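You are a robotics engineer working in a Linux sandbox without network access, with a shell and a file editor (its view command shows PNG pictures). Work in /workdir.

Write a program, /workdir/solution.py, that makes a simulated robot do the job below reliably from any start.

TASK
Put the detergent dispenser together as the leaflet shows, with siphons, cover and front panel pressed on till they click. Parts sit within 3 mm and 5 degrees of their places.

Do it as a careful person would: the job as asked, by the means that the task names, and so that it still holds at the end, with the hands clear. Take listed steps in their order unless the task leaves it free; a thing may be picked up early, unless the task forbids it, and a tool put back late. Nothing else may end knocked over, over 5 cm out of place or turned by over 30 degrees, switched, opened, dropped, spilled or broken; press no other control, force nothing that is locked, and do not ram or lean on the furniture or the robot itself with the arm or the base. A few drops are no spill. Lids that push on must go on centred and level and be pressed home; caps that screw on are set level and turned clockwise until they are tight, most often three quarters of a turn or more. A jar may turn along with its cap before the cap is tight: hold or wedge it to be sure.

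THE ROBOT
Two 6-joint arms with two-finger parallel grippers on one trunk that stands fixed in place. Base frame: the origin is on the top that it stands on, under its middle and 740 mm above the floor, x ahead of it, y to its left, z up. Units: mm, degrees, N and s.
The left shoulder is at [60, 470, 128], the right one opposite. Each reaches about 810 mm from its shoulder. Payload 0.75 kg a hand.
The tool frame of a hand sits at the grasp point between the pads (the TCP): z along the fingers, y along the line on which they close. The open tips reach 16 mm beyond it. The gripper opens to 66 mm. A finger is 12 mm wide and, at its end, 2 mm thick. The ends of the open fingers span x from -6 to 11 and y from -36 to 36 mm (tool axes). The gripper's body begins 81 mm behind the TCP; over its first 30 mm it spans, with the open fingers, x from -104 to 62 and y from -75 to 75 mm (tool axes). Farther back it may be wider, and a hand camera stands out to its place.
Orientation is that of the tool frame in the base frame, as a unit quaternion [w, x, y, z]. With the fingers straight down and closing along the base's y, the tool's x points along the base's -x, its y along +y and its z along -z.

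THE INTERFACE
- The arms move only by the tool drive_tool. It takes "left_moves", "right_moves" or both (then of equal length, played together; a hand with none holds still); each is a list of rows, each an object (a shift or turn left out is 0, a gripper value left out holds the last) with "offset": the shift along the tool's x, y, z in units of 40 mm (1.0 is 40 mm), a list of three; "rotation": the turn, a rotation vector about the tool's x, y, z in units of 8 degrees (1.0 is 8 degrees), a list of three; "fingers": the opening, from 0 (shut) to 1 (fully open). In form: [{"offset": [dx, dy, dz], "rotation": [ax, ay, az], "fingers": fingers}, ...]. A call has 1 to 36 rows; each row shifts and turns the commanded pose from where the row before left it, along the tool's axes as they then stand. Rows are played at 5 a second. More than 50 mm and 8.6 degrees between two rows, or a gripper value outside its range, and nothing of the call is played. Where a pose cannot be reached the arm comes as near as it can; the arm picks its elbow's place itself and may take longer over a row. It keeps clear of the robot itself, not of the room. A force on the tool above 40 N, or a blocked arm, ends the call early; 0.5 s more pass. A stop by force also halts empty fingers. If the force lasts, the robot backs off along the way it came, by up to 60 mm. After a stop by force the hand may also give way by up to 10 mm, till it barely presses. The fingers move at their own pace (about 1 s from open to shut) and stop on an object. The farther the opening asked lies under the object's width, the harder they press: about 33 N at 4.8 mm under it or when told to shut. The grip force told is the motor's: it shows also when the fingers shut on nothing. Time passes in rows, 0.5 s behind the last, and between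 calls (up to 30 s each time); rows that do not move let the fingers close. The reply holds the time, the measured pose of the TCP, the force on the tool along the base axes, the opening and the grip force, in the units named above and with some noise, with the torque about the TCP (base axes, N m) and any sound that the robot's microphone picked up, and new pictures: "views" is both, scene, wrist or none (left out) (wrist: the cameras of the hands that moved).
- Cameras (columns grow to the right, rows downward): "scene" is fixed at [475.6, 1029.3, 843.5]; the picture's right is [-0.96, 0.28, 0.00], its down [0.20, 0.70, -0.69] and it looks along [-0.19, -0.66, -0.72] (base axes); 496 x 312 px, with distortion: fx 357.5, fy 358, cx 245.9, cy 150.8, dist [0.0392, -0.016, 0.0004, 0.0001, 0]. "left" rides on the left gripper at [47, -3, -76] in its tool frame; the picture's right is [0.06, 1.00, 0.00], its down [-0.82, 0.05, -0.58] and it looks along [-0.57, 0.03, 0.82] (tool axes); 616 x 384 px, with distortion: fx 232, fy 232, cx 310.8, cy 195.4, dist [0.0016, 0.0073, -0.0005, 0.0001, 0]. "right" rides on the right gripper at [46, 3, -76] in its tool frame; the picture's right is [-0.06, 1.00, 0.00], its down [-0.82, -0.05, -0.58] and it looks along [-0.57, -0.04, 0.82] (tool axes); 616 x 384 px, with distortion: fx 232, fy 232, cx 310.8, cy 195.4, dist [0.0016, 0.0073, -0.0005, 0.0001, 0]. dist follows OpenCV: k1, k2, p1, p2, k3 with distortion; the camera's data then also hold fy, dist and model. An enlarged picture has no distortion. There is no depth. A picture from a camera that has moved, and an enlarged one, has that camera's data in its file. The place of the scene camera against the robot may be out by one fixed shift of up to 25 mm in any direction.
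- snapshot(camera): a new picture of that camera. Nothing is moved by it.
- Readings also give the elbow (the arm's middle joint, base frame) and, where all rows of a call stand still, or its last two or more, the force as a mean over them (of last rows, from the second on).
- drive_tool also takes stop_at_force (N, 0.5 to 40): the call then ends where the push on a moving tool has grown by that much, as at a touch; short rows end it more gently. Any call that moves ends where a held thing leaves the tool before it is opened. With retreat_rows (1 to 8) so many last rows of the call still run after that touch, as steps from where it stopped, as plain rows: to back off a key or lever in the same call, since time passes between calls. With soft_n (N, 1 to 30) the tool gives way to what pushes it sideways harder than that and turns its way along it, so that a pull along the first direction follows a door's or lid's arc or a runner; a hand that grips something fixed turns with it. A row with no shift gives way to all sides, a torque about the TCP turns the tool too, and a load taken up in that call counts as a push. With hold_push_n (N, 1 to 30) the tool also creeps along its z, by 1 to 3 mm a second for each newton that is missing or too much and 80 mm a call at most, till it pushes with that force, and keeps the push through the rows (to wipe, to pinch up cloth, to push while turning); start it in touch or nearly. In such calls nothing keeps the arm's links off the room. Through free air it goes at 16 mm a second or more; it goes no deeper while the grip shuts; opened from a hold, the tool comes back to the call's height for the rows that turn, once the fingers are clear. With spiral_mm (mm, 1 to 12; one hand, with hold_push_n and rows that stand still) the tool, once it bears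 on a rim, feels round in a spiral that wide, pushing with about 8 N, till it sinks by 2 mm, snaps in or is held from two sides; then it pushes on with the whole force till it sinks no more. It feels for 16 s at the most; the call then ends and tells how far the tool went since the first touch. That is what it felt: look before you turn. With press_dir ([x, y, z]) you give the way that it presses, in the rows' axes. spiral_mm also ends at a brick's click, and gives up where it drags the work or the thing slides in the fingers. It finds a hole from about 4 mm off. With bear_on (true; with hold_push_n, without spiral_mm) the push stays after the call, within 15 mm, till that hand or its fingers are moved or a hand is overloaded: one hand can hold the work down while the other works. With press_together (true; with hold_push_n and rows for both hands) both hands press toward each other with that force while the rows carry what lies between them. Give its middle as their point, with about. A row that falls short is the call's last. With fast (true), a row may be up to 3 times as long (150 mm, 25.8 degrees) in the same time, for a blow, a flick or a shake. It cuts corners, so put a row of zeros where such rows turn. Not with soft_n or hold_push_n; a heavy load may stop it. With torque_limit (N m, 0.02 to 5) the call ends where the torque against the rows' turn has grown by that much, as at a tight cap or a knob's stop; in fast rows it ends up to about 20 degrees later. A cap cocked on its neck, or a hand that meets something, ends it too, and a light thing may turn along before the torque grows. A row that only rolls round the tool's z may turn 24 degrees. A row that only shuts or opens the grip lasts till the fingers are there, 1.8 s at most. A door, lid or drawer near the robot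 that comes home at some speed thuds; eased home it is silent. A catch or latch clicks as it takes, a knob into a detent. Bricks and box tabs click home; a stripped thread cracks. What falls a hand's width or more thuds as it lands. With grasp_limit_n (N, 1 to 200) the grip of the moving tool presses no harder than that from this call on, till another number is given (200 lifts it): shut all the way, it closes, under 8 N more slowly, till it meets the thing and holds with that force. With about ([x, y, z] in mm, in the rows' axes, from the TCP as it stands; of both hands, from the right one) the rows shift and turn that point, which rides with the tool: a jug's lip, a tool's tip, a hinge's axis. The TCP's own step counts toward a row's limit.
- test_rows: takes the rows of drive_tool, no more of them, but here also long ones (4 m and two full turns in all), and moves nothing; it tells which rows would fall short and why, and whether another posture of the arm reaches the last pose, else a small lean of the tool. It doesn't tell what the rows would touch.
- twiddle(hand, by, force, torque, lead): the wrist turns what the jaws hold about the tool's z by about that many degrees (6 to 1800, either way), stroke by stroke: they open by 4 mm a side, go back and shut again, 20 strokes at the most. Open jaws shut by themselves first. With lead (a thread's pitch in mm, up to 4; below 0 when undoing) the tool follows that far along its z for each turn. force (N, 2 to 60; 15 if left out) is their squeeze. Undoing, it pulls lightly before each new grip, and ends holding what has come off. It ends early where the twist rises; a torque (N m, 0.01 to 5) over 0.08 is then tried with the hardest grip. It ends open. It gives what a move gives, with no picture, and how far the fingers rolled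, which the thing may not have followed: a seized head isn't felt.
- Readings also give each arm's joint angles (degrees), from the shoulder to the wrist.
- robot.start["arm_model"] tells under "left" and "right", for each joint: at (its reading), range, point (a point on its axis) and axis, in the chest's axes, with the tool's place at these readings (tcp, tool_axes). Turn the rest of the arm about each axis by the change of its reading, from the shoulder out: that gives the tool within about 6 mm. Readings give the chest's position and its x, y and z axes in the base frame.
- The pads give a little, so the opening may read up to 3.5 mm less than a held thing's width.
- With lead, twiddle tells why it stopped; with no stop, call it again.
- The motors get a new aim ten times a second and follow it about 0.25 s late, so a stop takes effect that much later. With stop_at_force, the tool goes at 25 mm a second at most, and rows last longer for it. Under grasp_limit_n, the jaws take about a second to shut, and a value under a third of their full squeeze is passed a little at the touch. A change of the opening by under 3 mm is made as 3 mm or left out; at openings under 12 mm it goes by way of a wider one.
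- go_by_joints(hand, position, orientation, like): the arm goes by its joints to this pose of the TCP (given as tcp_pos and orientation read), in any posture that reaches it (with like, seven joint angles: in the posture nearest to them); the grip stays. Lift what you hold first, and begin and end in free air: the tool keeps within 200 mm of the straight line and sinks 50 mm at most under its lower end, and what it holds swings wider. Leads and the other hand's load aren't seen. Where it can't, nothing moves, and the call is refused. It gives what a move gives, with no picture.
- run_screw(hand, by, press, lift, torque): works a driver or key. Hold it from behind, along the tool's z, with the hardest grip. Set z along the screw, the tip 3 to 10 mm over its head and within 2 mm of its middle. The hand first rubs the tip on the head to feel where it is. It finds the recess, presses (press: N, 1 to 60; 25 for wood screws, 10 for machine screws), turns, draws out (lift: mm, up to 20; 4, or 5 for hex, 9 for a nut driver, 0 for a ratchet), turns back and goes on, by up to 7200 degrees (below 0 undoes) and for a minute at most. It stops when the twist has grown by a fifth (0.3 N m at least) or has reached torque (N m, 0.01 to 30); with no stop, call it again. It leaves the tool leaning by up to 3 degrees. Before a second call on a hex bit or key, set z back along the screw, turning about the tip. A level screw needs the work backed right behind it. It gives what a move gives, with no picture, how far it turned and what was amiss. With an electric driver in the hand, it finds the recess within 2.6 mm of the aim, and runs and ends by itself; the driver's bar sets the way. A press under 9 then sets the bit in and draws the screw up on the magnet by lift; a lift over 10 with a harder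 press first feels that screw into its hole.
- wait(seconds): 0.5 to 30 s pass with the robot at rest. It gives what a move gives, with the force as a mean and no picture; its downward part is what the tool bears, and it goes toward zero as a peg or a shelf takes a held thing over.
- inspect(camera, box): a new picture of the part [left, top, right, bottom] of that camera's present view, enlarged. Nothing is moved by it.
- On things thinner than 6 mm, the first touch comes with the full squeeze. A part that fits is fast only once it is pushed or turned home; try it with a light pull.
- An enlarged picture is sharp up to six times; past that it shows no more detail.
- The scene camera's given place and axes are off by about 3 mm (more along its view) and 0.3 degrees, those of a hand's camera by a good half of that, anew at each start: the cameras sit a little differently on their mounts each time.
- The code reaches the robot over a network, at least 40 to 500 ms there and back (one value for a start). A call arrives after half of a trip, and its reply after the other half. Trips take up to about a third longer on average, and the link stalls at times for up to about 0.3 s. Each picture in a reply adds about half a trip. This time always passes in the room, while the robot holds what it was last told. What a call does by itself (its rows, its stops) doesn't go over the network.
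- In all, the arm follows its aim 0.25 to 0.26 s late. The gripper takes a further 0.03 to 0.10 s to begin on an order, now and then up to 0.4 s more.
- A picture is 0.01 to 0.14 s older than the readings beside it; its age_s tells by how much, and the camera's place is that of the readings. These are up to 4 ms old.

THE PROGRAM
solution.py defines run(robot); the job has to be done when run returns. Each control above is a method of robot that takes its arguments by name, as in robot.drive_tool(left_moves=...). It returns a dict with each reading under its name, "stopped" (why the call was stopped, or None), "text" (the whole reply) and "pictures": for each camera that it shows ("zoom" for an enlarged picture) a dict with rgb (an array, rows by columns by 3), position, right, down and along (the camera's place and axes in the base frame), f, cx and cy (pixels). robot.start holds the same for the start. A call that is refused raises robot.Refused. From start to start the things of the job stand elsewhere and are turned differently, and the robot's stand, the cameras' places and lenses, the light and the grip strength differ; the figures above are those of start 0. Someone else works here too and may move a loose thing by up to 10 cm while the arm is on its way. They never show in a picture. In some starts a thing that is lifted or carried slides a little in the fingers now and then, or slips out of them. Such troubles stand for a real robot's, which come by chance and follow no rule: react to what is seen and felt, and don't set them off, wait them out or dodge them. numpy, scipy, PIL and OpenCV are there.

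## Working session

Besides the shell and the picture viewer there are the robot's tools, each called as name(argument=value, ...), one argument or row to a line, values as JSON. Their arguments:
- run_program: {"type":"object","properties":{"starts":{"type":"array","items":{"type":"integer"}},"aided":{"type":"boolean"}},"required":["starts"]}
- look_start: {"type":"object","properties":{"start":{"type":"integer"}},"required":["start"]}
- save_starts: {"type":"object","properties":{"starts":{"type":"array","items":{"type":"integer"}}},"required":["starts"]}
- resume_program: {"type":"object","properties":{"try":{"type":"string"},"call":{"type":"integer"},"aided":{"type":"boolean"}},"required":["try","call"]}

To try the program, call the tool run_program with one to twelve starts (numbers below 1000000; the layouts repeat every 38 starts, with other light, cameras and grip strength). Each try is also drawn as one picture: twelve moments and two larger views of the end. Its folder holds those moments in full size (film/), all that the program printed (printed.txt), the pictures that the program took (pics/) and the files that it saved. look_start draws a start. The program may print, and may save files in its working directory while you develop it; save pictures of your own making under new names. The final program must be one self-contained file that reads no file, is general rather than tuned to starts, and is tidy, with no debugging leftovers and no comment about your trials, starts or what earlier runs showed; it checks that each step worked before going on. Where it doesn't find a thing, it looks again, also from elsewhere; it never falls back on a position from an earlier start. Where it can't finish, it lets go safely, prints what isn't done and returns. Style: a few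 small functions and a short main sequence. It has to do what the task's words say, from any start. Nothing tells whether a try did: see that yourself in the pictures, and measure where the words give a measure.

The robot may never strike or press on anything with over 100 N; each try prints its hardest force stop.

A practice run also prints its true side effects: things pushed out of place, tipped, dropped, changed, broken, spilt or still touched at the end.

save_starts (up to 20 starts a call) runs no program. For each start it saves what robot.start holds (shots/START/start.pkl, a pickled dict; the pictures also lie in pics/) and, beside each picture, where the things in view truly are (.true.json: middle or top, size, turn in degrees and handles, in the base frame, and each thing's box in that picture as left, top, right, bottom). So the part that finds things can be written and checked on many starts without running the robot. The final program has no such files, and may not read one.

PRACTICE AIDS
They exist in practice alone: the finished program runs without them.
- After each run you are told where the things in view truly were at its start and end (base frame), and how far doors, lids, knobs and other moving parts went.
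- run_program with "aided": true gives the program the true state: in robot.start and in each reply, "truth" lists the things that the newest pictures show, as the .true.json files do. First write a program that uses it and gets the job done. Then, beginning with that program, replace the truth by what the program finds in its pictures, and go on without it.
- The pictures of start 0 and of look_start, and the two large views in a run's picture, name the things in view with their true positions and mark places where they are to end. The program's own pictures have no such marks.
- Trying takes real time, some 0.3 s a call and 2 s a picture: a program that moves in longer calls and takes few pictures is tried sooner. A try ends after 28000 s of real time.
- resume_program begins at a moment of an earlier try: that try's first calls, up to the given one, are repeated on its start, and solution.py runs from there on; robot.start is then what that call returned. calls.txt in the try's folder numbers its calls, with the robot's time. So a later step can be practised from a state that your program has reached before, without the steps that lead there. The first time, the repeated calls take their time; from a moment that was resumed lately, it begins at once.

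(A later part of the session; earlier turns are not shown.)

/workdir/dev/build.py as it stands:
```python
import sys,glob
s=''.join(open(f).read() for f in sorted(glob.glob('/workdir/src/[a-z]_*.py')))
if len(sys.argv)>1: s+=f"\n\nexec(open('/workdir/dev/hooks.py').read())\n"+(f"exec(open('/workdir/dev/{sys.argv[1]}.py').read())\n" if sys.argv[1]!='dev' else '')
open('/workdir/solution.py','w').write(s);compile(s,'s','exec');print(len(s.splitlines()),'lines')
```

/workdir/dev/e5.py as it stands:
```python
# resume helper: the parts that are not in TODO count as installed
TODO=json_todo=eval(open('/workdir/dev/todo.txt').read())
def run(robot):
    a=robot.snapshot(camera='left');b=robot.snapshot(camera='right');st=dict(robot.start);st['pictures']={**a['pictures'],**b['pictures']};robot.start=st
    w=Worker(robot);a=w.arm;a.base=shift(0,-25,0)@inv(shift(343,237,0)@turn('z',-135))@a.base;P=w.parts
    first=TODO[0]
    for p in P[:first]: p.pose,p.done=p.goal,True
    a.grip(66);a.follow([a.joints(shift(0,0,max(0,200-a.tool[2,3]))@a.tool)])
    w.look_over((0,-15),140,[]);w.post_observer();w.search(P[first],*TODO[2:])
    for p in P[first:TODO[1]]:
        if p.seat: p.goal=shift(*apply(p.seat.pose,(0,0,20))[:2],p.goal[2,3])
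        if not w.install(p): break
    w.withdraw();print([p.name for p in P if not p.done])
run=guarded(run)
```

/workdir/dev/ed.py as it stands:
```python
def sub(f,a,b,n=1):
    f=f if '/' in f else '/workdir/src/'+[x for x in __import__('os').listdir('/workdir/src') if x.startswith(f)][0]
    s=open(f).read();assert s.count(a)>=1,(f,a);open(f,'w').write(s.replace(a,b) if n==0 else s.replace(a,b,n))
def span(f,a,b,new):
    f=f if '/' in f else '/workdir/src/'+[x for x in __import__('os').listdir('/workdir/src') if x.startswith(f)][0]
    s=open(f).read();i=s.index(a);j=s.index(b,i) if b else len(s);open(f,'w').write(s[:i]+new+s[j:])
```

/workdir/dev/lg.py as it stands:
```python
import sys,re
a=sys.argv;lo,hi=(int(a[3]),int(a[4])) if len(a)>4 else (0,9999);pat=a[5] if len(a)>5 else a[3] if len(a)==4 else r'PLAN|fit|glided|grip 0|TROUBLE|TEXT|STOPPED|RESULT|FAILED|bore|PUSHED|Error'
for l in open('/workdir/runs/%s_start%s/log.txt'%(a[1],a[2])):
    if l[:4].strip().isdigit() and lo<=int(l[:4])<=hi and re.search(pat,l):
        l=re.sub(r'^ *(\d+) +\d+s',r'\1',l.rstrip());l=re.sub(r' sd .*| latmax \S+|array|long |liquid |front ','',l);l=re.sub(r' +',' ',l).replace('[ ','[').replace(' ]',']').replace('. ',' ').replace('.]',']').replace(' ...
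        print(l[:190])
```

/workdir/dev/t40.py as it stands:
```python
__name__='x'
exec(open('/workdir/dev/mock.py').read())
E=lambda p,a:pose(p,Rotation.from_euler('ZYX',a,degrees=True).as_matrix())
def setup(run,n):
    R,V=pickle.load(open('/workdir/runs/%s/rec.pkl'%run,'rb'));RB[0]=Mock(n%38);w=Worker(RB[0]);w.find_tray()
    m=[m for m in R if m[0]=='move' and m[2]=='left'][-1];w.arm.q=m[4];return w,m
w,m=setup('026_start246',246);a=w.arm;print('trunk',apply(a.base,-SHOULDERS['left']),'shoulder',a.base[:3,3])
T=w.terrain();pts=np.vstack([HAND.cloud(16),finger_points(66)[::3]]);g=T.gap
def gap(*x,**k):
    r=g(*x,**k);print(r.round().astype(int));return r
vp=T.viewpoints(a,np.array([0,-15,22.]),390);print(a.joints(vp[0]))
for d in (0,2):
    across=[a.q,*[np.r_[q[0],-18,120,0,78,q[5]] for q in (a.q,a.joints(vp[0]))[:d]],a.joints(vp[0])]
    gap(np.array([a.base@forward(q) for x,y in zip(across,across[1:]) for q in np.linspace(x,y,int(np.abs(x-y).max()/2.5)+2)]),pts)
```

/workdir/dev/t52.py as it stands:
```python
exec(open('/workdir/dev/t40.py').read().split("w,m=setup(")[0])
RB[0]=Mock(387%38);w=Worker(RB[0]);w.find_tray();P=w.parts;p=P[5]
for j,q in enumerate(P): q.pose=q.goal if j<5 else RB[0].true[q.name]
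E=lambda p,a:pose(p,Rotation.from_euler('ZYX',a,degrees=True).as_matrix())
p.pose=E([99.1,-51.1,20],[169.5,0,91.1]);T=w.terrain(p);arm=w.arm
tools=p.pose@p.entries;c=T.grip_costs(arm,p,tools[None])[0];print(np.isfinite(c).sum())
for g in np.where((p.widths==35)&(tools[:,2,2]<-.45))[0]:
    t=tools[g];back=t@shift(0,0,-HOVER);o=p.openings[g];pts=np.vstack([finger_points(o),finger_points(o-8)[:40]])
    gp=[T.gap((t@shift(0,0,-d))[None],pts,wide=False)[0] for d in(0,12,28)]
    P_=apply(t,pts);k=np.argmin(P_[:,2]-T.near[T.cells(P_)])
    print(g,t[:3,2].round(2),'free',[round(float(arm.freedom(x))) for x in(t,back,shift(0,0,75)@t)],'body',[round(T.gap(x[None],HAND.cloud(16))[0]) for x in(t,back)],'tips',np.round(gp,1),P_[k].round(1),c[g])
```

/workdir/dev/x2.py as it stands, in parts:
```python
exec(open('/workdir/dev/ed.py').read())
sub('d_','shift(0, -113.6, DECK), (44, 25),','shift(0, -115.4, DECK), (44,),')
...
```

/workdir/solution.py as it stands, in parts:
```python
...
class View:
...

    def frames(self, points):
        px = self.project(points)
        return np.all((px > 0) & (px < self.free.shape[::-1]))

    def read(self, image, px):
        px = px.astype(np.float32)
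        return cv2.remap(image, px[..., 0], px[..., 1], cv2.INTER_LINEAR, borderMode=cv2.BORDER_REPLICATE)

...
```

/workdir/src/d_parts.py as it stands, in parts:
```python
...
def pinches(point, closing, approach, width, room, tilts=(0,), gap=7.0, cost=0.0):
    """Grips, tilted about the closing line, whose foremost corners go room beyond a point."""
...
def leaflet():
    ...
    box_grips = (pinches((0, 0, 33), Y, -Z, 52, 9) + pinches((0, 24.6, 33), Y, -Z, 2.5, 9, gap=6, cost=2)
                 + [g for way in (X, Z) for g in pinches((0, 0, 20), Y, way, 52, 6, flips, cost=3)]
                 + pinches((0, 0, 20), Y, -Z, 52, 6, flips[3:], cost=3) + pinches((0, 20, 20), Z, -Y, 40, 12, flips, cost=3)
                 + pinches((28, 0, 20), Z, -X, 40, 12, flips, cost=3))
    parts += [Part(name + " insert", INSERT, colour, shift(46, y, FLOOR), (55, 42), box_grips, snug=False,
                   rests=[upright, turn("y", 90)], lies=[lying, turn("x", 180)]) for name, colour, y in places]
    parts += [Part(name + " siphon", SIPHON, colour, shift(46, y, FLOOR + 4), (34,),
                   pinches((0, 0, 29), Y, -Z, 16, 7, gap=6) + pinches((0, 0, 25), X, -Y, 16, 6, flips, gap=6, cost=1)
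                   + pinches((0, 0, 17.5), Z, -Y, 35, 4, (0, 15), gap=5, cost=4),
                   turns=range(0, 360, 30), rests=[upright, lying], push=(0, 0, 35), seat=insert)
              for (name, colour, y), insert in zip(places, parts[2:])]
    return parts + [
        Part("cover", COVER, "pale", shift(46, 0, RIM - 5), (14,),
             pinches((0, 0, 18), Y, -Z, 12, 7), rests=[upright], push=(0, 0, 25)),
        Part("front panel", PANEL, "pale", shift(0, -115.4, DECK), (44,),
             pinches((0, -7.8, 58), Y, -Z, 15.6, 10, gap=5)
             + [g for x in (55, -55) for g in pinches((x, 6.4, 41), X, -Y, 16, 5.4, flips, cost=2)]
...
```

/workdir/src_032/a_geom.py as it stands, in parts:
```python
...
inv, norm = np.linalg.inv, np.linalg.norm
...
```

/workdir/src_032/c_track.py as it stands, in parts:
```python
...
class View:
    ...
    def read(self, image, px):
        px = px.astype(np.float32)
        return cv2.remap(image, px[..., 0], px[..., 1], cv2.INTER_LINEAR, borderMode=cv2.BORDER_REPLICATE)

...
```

```bash
cd /workdir; (python3 dev/t43.py 1 100 45 | tail -1) ; sed -i 's/35, 4, (0, 15), gap=5, cost=4/35, 4, (0, 15, -15), gap=5, cost=4/' src/d_parts.py; python3 dev/build.py dev; python3 dev/t52.py | grep -v inf; python3 dev/t43.py 1 100 45 | tail -14
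```

```text
{'softener siphon': 5, 'bleach siphon': 5} of {'softener siphon': 37, 'bleach siphon': 33}
1311 lines
2
50 [-0.3  0.  -1. ] free [50, 57, 53] body [43, 94] tips [ 1.6 13.2 28.7] [116.2 -11.7  12.6] 3.880838523134245
51 [-0.3  0.  -1. ] free [50, 57, 53] body [45, 116] tips [ 1.6 13.2 28.7] [116.2 -11.7  12.6] 3.8695211383392247
28 softener siphon [  85. -121.   19.] -130.    0.   90.] now 0
13 bleach siphon [238.   7.  19.] 19.] [41.  0. 90.] now 0
32 softener siphon [106. -59.  19.] ] [-28.   0.  90.] now 0
29 bleach siphon [ 300. -132.   19.] -119.    0.   90.] now 0
14 bleach siphon [238. -86.  19.] ] [139.   0.  90.] now 0
5 bleach siphon [ 181. -101.   19.] -129.    0.   90.] now 0
22 bleach siphon [105. -45.  19.] ] [-21.   0.  90.] now 0
31 softener siphon [112. -86.  19.] ] [-63.   0.  90.] now 0
{'softener siphon': 3, 'bleach siphon': 5} of {'softener siphon': 37, 'bleach siphon': 33}
```

```bash
cd /workdir; cat > /tmp/e.py <<'E'
exec(open('/workdir/dev/ed.py').read())
sub('d_','''(0, 15, -15), gap=5, cost=4),''','''(0, 15, -15), gap=5, cost=4)
                   + [g for z in (6, 30) for g in pinches((0, 0, z), X, -Y, 16, 5, gap=4, cost=5)],''')
E
python3 /tmp/e.py;  python3 dev/build.py dev; python3 dev/t43.py 1 100 45 | tail -14 & python3 dev/t43.py 2 100 45 | tail -14; wait
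```

```text
1312 lines
32 softener siphon [106. -59.  19.] ] [-28.   0.  90.] now 0
22 bleach siphon [105. -45.  19.] ] [-21.   0.  90.] now 0
{'softener siphon': 1, 'bleach siphon': 1} of {'softener siphon': 34, 'bleach siphon': 32}
18 softener siphon [ 295. -123.   19.] ] [-94.   0.  90.] now 0
26 bleach siphon [ 297. -128.   19.] 19.] [76.  0. 90.] now 0
20 softener siphon [  85. -122.   19.] ] [-96.   0.  90.] now 0
20 softener siphon [103. -53.  19.] ] [164.   0.  90.] now 0
9 softener siphon [106. -53.  19.] ] [-31.   0.  90.] now 0
30 softener siphon [106. -66.  19.] 19.] [27.  0. 90.] now 0
30 bleach siphon [ 298. -126.   19.] 19.] [56.  0. 90.] now 0
6 softener siphon [  67. -127.   19.] ] [-32.   0.  90.] now 0
{'softener siphon': 6, 'bleach siphon': 2} of {'bleach siphon': 32, 'softener siphon': 28}
```

```bash
cd /workdir; python3 dev/mock.py 0 1 2 4 8 13 | grep -v "put together"; python3 dev/build.py e5
```

```text
    ld21* lb0* bi1* si0* bs60* ss9 ss61* cc0* fp26 fp0* 271 calls 9s
    ld16* lb0* bi0* si0* bs13 bs1* ss7 ss13 ss61* cc0* fp7 fp13 fp0* 348 calls 14s
    ld3 ld17* lb0* bi1* si0* bs120* ss30* cc0* fp27 fp0* 272 calls 7s
    ld21* lb0* bi1* si1* bs60* ss8 ss61* cc0* fp0* 242 calls 6s
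    ld3 ld17* lb0* bi1* si0* bs91* ss3 ss8 ss61* cc0* fp26 fp0* 320 calls 10s
    ld17* lb0* bi1* si0* bs120* ss30* cc1* fp1* 227 calls 4s
1313 lines
```

resume_program(
  try="029_start387",
  call=385,
)

```text
start 387: the program ran to its end; ended at 1009 s after 160 calls; force stops 0; side effects: none; picture: runs/036_start387/film.png
truly, at the start (base frame, mm): long divider middle [516.0, 382.0, 35.0], turned -45.0 degrees; liquid baffle middle [467.0, 332.0, 38.0], turned -45.0 degrees; softener insert middle [283.0, 42.0, 31.0], turned -135.0 degrees; bleach insert middle [214.0, 116.0, 31.0], turned -168.0 degrees; softener siphon middle [184.0, 180.0, 19.0], turned -91.0 degrees; bleach siphon middle [152.0, 153.0, 19.0], turned 77.0 degrees; insert cover middle [148.0, 14.0, 24.0], turned -135.0 degrees; front panel middle [584.0, 475.0, 25.0], turned 130.0 degrees; detergent dispenser middle [356.0, 224.0, 37.0], turned -135.0 degrees; grey work board middle [343.0, 237.0, 12.0], turned -135.0 degrees
truly, at the end (base frame, mm): long divider middle [356.0, 213.0, 39.0], turned -45.0 degrees; liquid baffle middle [388.0, 245.0, 42.0], turned -135.0 degrees; softener insert middle [298.0, 220.0, 35.0], turned 45.0 degrees; bleach insert middle [361.0, 153.0, 35.0], turned -135.0 degrees; softener siphon middle [298.0, 220.0, 37.0], turned 11.0 degrees; bleach siphon middle [361.0, 153.0, 37.0], turned -167.0 degrees; insert cover middle [149.0, 14.0, 24.0], turned -135.0 degrees; front panel middle [584.0, 475.0, 25.0], turned 130.0 degrees; detergent dispenser middle [357.0, 223.0, 37.0], turned -135.0 degrees; grey work board middle [343.0, 237.0, 12.0], turned -135.0 degrees; dispenser leaflet middle [520.0, 10.0, 133.0], turned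 -136.0 degrees
['cover', 'front panel']
```

```bash
cd /workdir; python3 dev/lg.py 036 387 0 999 'PLAN|TROUBLE|RESULT|glided|grip 0|TEXT|bore' | head -40; python3 dev/build.py dev
```

```text
34 bore 0 0.299
42 bore 35 0.042
42 PLAN softener siphon grip 55 [110.1 -35.3 30] [-10.8 15 178.8] to [106.3 -134.7 19.4] [135 0 90] False q [-63 15 112 16 60 -109] [-72 -3 137 20 46 -88]
58 glided left 2.7 off [0.8 0.5 2.6 0.2 0.1 -0.3] w44.4 18.0:3 13.4:4 10.0:3 6.6:4 2.7:6 2.6:10 2.7:3
60 grip 0 -> 34.0
70 glided left 7.6 off [-0.6 0.4 7.6 0.5 0.3 -0.1] w34.0 15.9:3 12.3:4 8.4:4 7.6:14 7.6:-1
75 PLAN softener siphon grip 8 [127.2 -113.1 30] [-134.1 -37.8 179.2] to [74 -132.1 11.4] [-135 0 0] False q [-69 23 106 11 89 14] [-91 1 150 67 61 -147]
89 glided left 0.9 off [0.3 0.6 0.6 0 0 -0.1] w28.1 22.3:3 18.5:3 12.9:2 9.0:2 5.3:4 1.8:3 0.9:3
90 grip 0 -> 14.1
101 glided left 7.4 off [1.4 1.1 7.4 0.2 0.3 -0.6] w14.1 17.7:3 13.4:4 9.8:4 7.6:11 7.4:-4
106 PLAN softener siphon grip 61 [76.8 -132.6 49.7] [-75.6 1.8 178.7] to [46 -45 19.4] [-150 0 0] True q [-54 -7 135 1 53 -26] [-45 7 115 -1 60 -2]
117 glided left -1.5 off [-0.1 -1.1 -1.5 -0.3 0 -0.2] w28.1 14.3:3 6.8:3 -1.5:2
118 grip 0 -> 14.4
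143 glided left 5.8 off [0.1 0.8 5.8 0.4 0.1 -0.1] w14.4 18.6:3 14.5:3 10.6:3 6.4:4 5.6:10 5.4:14 5.8:1
150 TEXT heard: snap
151 glided left 8.6 off [0 1.2 8.6 0.3 0 0] w14.4 9.6:9 9.5:12 9.5:13 9.3:14 9.3:17 8.5:17 8.6:1
158 RESULT softener siphon True [0 0 0 0 0 0] True None
1312 lines
```

run_program(
  starts=[400,404,406,407,408,409,410,413],
)

```text
start 400: the program ran to its end; ended at 1117 s after 522 calls; force stops 0; side effects: none; picture: runs/037_start400/film.png
truly, at the start (base frame, mm): long divider middle [447.0, 386.0, 21.0], turned 139.0 degrees; liquid baffle middle [465.0, 331.0, 38.0], turned -45.0 degrees; softener insert middle [274.0, 55.0, 31.0], turned -117.0 degrees; bleach insert middle [209.0, 137.0, 31.0], turned -21.0 degrees; softener siphon middle [173.0, 194.0, 29.0], turned -135.0 degrees; bleach siphon middle [131.0, 152.0, 29.0], turned -135.0 degrees; insert cover middle [148.0, 14.0, 24.0], turned -135.0 degrees; front panel middle [555.0, 433.0, 25.0], turned -32.0 degrees; detergent dispenser middle [356.0, 224.0, 37.0], turned -135.0 degrees; grey work board middle [343.0, 237.0, 12.0], turned -135.0 degrees; dispenser leaflet middle [563.0, 56.0, 133.0], turned -133.0 degrees
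truly, at the end (base frame, mm): long divider middle [356.0, 213.0, 39.0], turned -45.0 degrees; liquid baffle middle [388.0, 245.0, 42.0], turned -135.0 degrees; softener insert middle [297.0, 218.0, 35.0], turned 45.0 degrees; bleach insert middle [360.0, 153.0, 35.0], turned 45.0 degrees; softener siphon middle [297.0, 218.0, 37.0], turned 143.0 degrees; bleach siphon middle [360.0, 153.0, 37.0], turned 148.0 degrees; insert cover middle [328.0, 186.0, 71.0], turned 45.0 degrees; front panel middle [279.0, 300.0, 48.0], turned -135.0 degrees; detergent dispenser middle [356.0, 223.0, 37.0], turned -135.0 degrees; grey work board middle [343.0, 237.0, 12.0], turned -135.0 degrees; dispenser leaflet middle [563.0, 56.0, 133.0], turned -133.0 degrees
The dispenser is put together.

start 404: the program ran to its end; ended at 1242 s after 597 calls; force stops 0; side effects: none; picture: runs/037_start404/film.png
truly, at the start (base frame, mm): long divider middle [413.0, 331.0, 19.0], turned 138.0 degrees; liquid baffle middle [467.0, 332.0, 38.0], turned -45.0 degrees; softener insert middle [305.0, 64.0, 31.0], turned 163.0 degrees; bleach insert middle [190.0, 95.0, 31.0], turned -59.0 degrees; softener siphon middle [166.0, 183.0, 19.0], turned 49.0 degrees; bleach siphon middle [119.0, 167.0, 19.0], turned 115.0 degrees; insert cover middle [148.0, 14.0, 24.0], turned -135.0 degrees; front panel middle [582.0, 464.0, 25.0], turned 144.0 degrees; detergent dispenser middle [356.0, 224.0, 37.0], turned -135.0 degrees; grey work board middle [343.0, 237.0, 12.0], turned -135.0 degrees
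truly, at the end (base frame, mm): long divider middle [355.0, 213.0, 39.0], turned -45.0 degrees; liquid baffle middle [387.0, 245.0, 42.0], turned -135.0 degrees; softener insert middle [298.0, 217.0, 35.0], turned -135.0 degrees; bleach insert middle [362.0, 153.0, 35.0], turned 45.0 degrees; bleach siphon middle [362.0, 153.0, 37.0], turned 11.0 degrees; insert cover middle [328.0, 186.0, 71.0], turned 45.0 degrees; front panel middle [279.0, 300.0, 48.0], turned -135.0 degrees; detergent dispenser middle [356.0, 223.0, 37.0], turned -135.0 degrees; grey work board middle [343.0, 237.0, 12.0], turned -135.0 degrees; dispenser leaflet middle [557.0, 58.0, 133.0], turned -139.0 degrees
The dispenser is put together.

start 406: the program ran to its end; ended at 864 s after 515 calls; force stops 0; side effects: none; picture: runs/037_start406/film.png
truly, at the start (base frame, mm): long divider middle [516.0, 382.0, 35.0], turned -45.0 degrees; liquid baffle middle [467.0, 332.0, 38.0], turned -45.0 degrees; softener insert middle [279.0, 28.0, 31.0], turned -16.0 degrees; bleach insert middle [232.0, 136.0, 31.0], turned -120.0 degrees; softener siphon middle [156.0, 179.0, 19.0], turned -86.0 degrees; bleach siphon middle [131.0, 152.0, 29.0], turned -135.0 degrees; insert cover middle [148.0, 14.0, 24.0], turned -135.0 degrees; front panel middle [598.0, 481.0, 25.0], turned -31.0 degrees; detergent dispenser middle [356.0, 224.0, 37.0], turned -135.0 degrees; grey work board middle [343.0, 237.0, 12.0], turned -135.0 degrees
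truly, at the end (base frame, mm): long divider middle [356.0, 213.0, 39.0], turned -45.0 degrees; liquid baffle middle [388.0, 245.0, 42.0], turned -135.0 degrees; softener insert middle [297.0, 217.0, 35.0], turned -135.0 degrees; bleach insert middle [361.0, 153.0, 35.0], turned -135.0 degrees; softener siphon middle [297.0, 217.0, 37.0], turned 134.0 degrees; bleach siphon middle [361.0, 153.0, 37.0], turned -158.0 degrees; insert cover middle [329.0, 186.0, 71.0], turned 45.0 degrees; front panel middle [280.0, 300.0, 48.0], turned -135.0 degrees; detergent dispenser middle [357.0, 223.0, 37.0], turned -135.0 degrees; grey work board middle [343.0, 237.0, 12.0], turned -135.0 degrees; dispenser leaflet middle [551.0, 47.0, 133.0], turned -134.0 degrees
The dispenser is put together.

start 407: the program ran to its end; ended at 947 s after 505 calls; force stops 0; side effects: none; picture: runs/037_start407/film.png
truly, at the start (base frame, mm): long divider middle [405.0, 324.0, 29.0], turned 135.0 degrees; liquid baffle middle [467.0, 332.0, 38.0], turned -45.0 degrees; softener insert middle [342.0, 56.0, 31.0], turned 136.0 degrees; bleach insert middle [192.0, 115.0, 31.0], turned -167.0 degrees; softener siphon middle [173.0, 194.0, 29.0], turned -135.0 degrees; bleach siphon middle [131.0, 152.0, 29.0], turned -135.0 degrees; insert cover middle [148.0, 14.0, 24.0], turned -135.0 degrees; front panel middle [598.0, 475.0, 25.0], turned -40.0 degrees; detergent dispenser middle [356.0, 224.0, 37.0], turned -135.0 degrees; grey work board middle [343.0, 237.0, 12.0], turned -135.0 degrees; dispenser leaflet middle [592.0, 79.0, 133.0], turned -134.0 degrees
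truly, at the end (base frame, mm): long divider middle [356.0, 213.0, 39.0], turned -45.0 degrees; liquid baffle middle [389.0, 245.0, 42.0], turned -135.0 degrees; softener insert middle [298.0, 218.0, 35.0], turned -135.0 degrees; bleach insert middle [361.0, 153.0, 35.0], turned 45.0 degrees; bleach siphon middle [361.0, 153.0, 37.0], turned 154.0 degrees; insert cover middle [329.0, 186.0, 71.0], turned 45.0 degrees; front panel middle [280.0, 300.0, 48.0], turned -135.0 degrees; detergent dispenser middle [357.0, 223.0, 37.0], turned -135.0 degrees; grey work board middle [343.0, 237.0, 12.0], turned -135.0 degrees; dispenser leaflet middle [592.0, 79.0, 133.0], turned -134.0 degrees
The dispenser is put together.

start 408: the program ran to its end; ended at 898 s after 454 calls; force stops 0; side effects: none; picture: runs/037_start408/film.png
truly, at the start (base frame, mm): long divider middle [516.0, 382.0, 35.0], turned -45.0 degrees; liquid baffle middle [467.0, 332.0, 38.0], turned -45.0 degrees; softener insert middle [283.0, 42.0, 31.0], turned -135.0 degrees; bleach insert middle [219.0, 106.0, 31.0], turned -135.0 degrees; softener siphon middle [173.0, 194.0, 29.0], turned -135.0 degrees; bleach siphon middle [131.0, 152.0, 29.0], turned -135.0 degrees; insert cover middle [148.0, 14.0, 24.0], turned -135.0 degrees; front panel middle [568.0, 434.0, 47.0], turned 135.0 degrees; detergent dispenser middle [356.0, 224.0, 37.0], turned -135.0 degrees; grey work board middle [343.0, 237.0, 12.0], turned -135.0 degrees; dispenser leaflet middle [530.0, 38.0, 133.0], turned -134.0 degrees
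truly, at the end (base frame, mm): long divider middle [356.0, 212.0, 39.0], turned -45.0 degrees; liquid baffle middle [389.0, 245.0, 42.0], turned -135.0 degrees; softener insert middle [297.0, 217.0, 35.0], turned 45.0 degrees; bleach insert middle [361.0, 153.0, 35.0], turned -135.0 degrees; softener siphon middle [297.0, 217.0, 37.0], turned 149.0 degrees; bleach siphon middle [361.0, 153.0, 37.0], turned 151.0 degrees; insert cover middle [329.0, 186.0, 71.0], turned 45.0 degrees; front panel middle [280.0, 300.0, 48.0], turned -135.0 degrees; detergent dispenser middle [357.0, 223.0, 37.0], turned -135.0 degrees; grey work board middle [343.0, 237.0, 12.0], turned -135.0 degrees; dispenser leaflet middle [530.0, 38.0, 133.0], turned -134.0 degrees
The dispenser is put together.

start 409: the program ran to its end; ended at 795 s after 474 calls; force stops 0; side effects: none; picture: runs/037_start409/film.png
truly, at the start (base frame, mm): long divider middle [516.0, 382.0, 35.0], turned -45.0 degrees; liquid baffle middle [467.0, 332.0, 38.0], turned -45.0 degrees; softener insert middle [317.0, 67.0, 31.0], turned 146.0 degrees; bleach insert middle [199.0, 119.0, 31.0], turned -126.0 degrees; softener siphon middle [173.0, 194.0, 29.0], turned -135.0 degrees; bleach siphon middle [123.0, 165.0, 19.0], turned 45.0 degrees; insert cover middle [148.0, 14.0, 24.0], turned -135.0 degrees; front panel middle [568.0, 434.0, 47.0], turned 135.0 degrees; detergent dispenser middle [356.0, 224.0, 37.0], turned -135.0 degrees; grey work board middle [343.0, 237.0, 12.0], turned -135.0 degrees
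truly, at the end (base frame, mm): long divider middle [355.0, 214.0, 39.0], turned -45.0 degrees; liquid baffle middle [387.0, 246.0, 42.0], turned -135.0 degrees; softener insert middle [298.0, 218.0, 35.0], turned -135.0 degrees; bleach insert middle [361.0, 154.0, 35.0], turned 45.0 degrees; softener siphon middle [298.0, 218.0, 37.0], turned 49.0 degrees; bleach siphon middle [361.0, 154.0, 37.0], turned 143.0 degrees; insert cover middle [328.0, 187.0, 71.0], turned 45.0 degrees; front panel middle [279.0, 301.0, 48.0], turned -135.0 degrees; detergent dispenser middle [356.0, 224.0, 37.0], turned -135.0 degrees; grey work board middle [343.0, 237.0, 12.0], turned -135.0 degrees; dispenser leaflet middle [510.0, 3.0, 133.0], turned -135.0 degrees
The dispenser is put together.

start 410: the program ran to its end; ended at 1066 s after 543 calls; force stops 0; side effects: none; picture: runs/037_start410/film.png
truly, at the start (base frame, mm): long divider middle [516.0, 382.0, 35.0], turned -45.0 degrees; liquid baffle middle [467.0, 332.0, 38.0], turned -45.0 degrees; softener insert middle [276.0, 32.0, 31.0], turned 15.0 degrees; bleach insert middle [221.0, 122.0, 31.0], turned 145.0 degrees; softener siphon middle [173.0, 194.0, 29.0], turned -135.0 degrees; bleach siphon middle [108.0, 152.0, 19.0], turned -135.0 degrees; insert cover middle [148.0, 14.0, 24.0], turned -135.0 degrees; front panel middle [592.0, 477.0, 25.0], turned 81.0 degrees; detergent dispenser middle [356.0, 224.0, 37.0], turned -135.0 degrees; grey work board middle [343.0, 237.0, 12.0], turned -135.0 degrees
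truly, at the end (base frame, mm): long divider middle [356.0, 213.0, 39.0], turned -45.0 degrees; liquid baffle middle [388.0, 245.0, 42.0], turned -135.0 degrees; softener insert middle [297.0, 216.0, 35.0], turned -135.0 degrees; bleach insert middle [361.0, 152.0, 35.0], turned -135.0 degrees; bleach siphon middle [361.0, 152.0, 37.0], turned -98.0 degrees; insert cover middle [329.0, 186.0, 71.0], turned 45.0 degrees; front panel middle [280.0, 300.0, 48.0], turned -135.0 degrees; detergent dispenser middle [357.0, 223.0, 37.0], turned -135.0 degrees; grey work board middle [343.0, 237.0, 12.0], turned -135.0 degrees; dispenser leaflet middle [519.0, 7.0, 133.0], turned -136.0 degrees
The dispenser is put together.

start 413: the program ran to its end; ended at 1049 s after 586 calls; force stops 0; side effects: none; picture: runs/037_start413/film.png
truly, at the start (base frame, mm): long divider middle [516.0, 382.0, 35.0], turned -45.0 degrees; liquid baffle middle [467.0, 332.0, 38.0], turned -45.0 degrees; softener insert middle [279.0, 60.0, 31.0], turned 60.0 degrees; bleach insert middle [228.0, 133.0, 31.0], turned -37.0 degrees; softener siphon middle [192.0, 190.0, 19.0], turned -94.0 degrees; bleach siphon middle [131.0, 125.0, 19.0], turned -162.0 degrees; insert cover middle [148.0, 14.0, 24.0], turned -135.0 degrees; front panel middle [616.0, 458.0, 25.0], turned 155.0 degrees; detergent dispenser middle [356.0, 224.0, 37.0], turned -135.0 degrees; grey work board middle [343.0, 237.0, 12.0], turned -135.0 degrees
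truly, at the end (base frame, mm): long divider middle [356.0, 212.0, 39.0], turned -45.0 degrees; liquid baffle middle [389.0, 245.0, 42.0], turned -135.0 degrees; softener insert middle [297.0, 217.0, 35.0], turned -135.0 degrees; bleach insert middle [361.0, 153.0, 35.0], turned 45.0 degrees; bleach siphon middle [361.0, 153.0, 37.0], turned 165.0 degrees; insert cover middle [329.0, 186.0, 71.0], turned 45.0 degrees; front panel middle [280.0, 300.0, 48.0], turned -135.0 degrees; detergent dispenser middle [357.0, 223.0, 37.0], turned -135.0 degrees; grey work board middle [343.0, 237.0, 12.0], turned -135.0 degrees; dispenser leaflet middle [550.0, 66.0, 133.0], turned -135.0 degrees
The dispenser is put together.
```

```bash
cd /workdir; cp -r src src_037; for s in 400 404 406 407 408 409 410 413; do echo "== $s snaps $(grep -c 'heard: snap' runs/037_start$s/log.txt) plans $(grep -c PLAN runs/037_start$s/log.txt)"; python3 dev/lg.py 037 $s 0 9999 'TROUBLE|STOPPED|FAILED|PUSHED|WIDE|Error|thud'; done; python3 - <<'E'
import pickle,numpy as np,glob
for d in sorted(glob.glob('/workdir/runs/037_*')):
    R,V=pickle.load(open(d+'/rec.pkl','rb'));print(d[-3:],'max force %.0f'%max(np.linalg.norm(m[5]) for m in R if m[0]=='move'))
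E
```

```text
== 400 snaps 4 plans 12
== 404 snaps 4 plans 12
== 406 snaps 4 plans 10
433 locate l FAILED m0.86 n90 [0 0 0 0 0 0]
== 407 snaps 4 plans 11
== 408 snaps 4 plans 10
== 409 snaps 4 plans 10
== 410 snaps 4 plans 12
450 locate l FAILED m0.71 n76 [0 0 0 0 0 0]
== 413 snaps 4 plans 13
400 max force 24
404 max force 26
406 max force 23
407 max force 25
408 max force 22
409 max force 20
410 max force 22
413 max force 18
```

View /workdir/runs/037_start413/film.png

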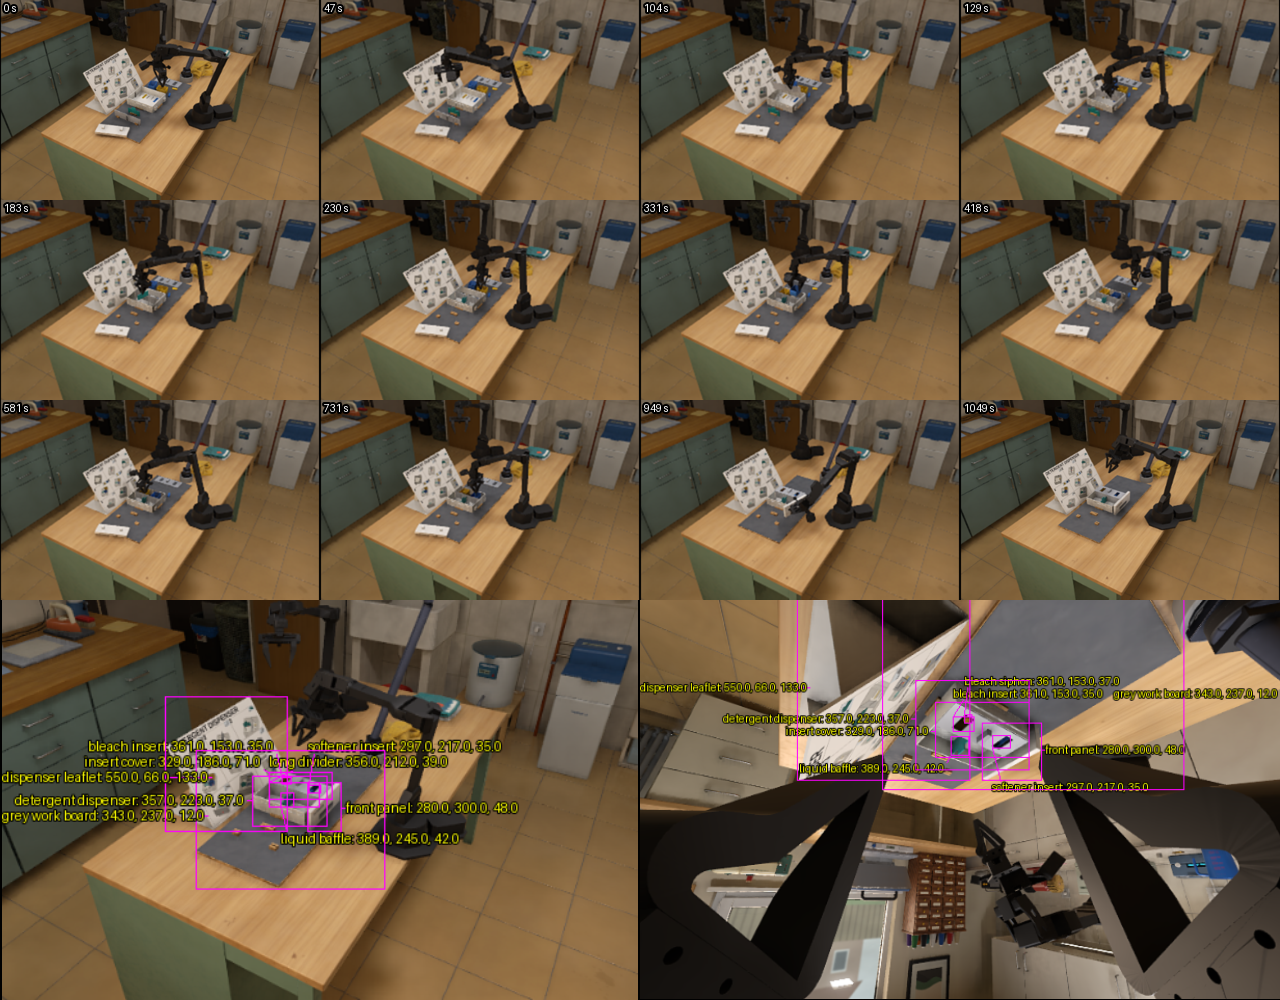

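```bash
cd /workdir; python3 dev/build.py; grep -n -i -E "open\(|exec\(|pickle|imwrite|truth|/workdir|debug|trial|todo" solution.py; echo "--- prints"; grep -n "print(" solution.py; echo "--- comments"; grep -n -o "#.*" solution.py | cut -c1-150; python3 -m pyflakes solution.py 2>&1 | head; python3 - <<'E'
import ast,re
s=open('/workdir/solution.py').read();t=ast.parse(s)
names=[n.name for n in ast.walk(t) if isinstance(n,(ast.FunctionDef,ast.ClassDef))]+[x.id for n in t.body if isinstance(n,ast.Assign) for tg in n.targets for x in ast.walk(tg) if isinstance(x,ast.Name)]
print('unused:',[n for n in names if len(re.findall(r'\b'+n+r'\b',s))<2 and not n.startswith('__')])
print('longest functions:',sorted([(n.end_lineno-n.lineno+1,n.name) for n in ast.walk(t) if isinstance(n,ast.FunctionDef)])[-5:])
E
```

```text
1309 lines
--- prints
1280:                print(f"{part.name}: {trouble}; looking again")
1305:        print(trouble)
1309:    print("Not done: " + ", ".join(left) if left else "The dispenser is put together.")
--- comments
22:# ---------------------------------------------------------------- geometry (mm, degrees)
62:# ---------------------------------------------------------------- the arms
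67:# half of each joint's friction band
68:# joint errors that are not worth a move
69:# of an arm's base and joint readings
72:# the push (N) at which pressing ends
237:# ---------------------------------------------------------------- fitting shapes to the edges in pictures
473:# ---------------------------------------------------------------- the things of the job
474:# The work frame has its origin on the table under the tray's middle; x points to the inserts, y to the back wall.
476:# heights of the board's top and of the tray's floor and rim
478:# in a view's planes
521:# the handle, a hair under the face: hidden from flat views
525:# z, half width, inside, outside
526:# entry is where the open fingers are taken
572:# the other way up
647:# ---------------------------------------------------------------- planning
650:# how far back from a grip the hand stops to look
669:# the leaflet leans away behind the board
723:# a scoop only serves to come in more steeply
769:# ---------------------------------------------------------------- seeing
771:# how far a part may be off
772:# the same between the fingers, in the tool's axes
988:# up and out of the way
1055:# ---------------------------------------------------------------- handling
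1057:# a part that is seen higher above its goal is not home
1082:# the tray's own edges can draw a fit aside
1137:# the lower finger tips the part up till it is in line
1200:# else the yielding arm drags the seat outward
python3.13: No module named pyflakes
unused: ['run', 'frames']
longest functions: [(25, 'best_steps'), (25, 'recognise'), (26, 'pick'), (29, 'part_guesses'), (34, 'leaflet')]
```

```bash
cd /workdir; grep -n "frames" dev/hooks.py dev/mock.py; cat > /tmp/e.py <<'E'
exec(open('/workdir/dev/ed.py').read())
span('c_','    def frames(self','    def read(self','')
E
python3 /tmp/e.py; python3 dev/build.py dev; python3 dev/mock.py 0 4 | grep -v "put together"; python3 dev/build.py; tail -22 solution.py; md5sum solution.py
```

```text
1308 lines
    ld21* lb0* bi1* si0* bs60* ss9 ss61* cc0* fp26 fp0* 271 calls 9s
    ld21* lb0* bi1* si1* bs60* ss8 ss61* cc0* fp0* 242 calls 7s
1305 lines
            self.arm.grip(FULLY_OPEN)
            self.travel(*self.terrain().viewpoints(self.arm, np.array([0, -15, RIM]), 300))


def run(robot):
    worker = Worker(robot)
    parts = worker.parts
    try:
        worker.find_tray()
        worker.search(parts[0])
        worker.post_observer()
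        for part in parts:
            if part.seat:
                part.goal = shift(*apply(part.seat.pose, (0, 0, 20))[:2], part.goal[2, 3])
            if not worker.install(part):
                break
    except (Trouble, ValueError, robot.Refused) as trouble:
        print(trouble)
        worker.recover()
    worker.withdraw()
    left = [part.name for part in parts if not part.done]
    print("Not done: " + ", ".join(left) if left else "The dispenser is put together.")
3871a900afbc7ee15e571ba6e87e7c46  solution.py
```

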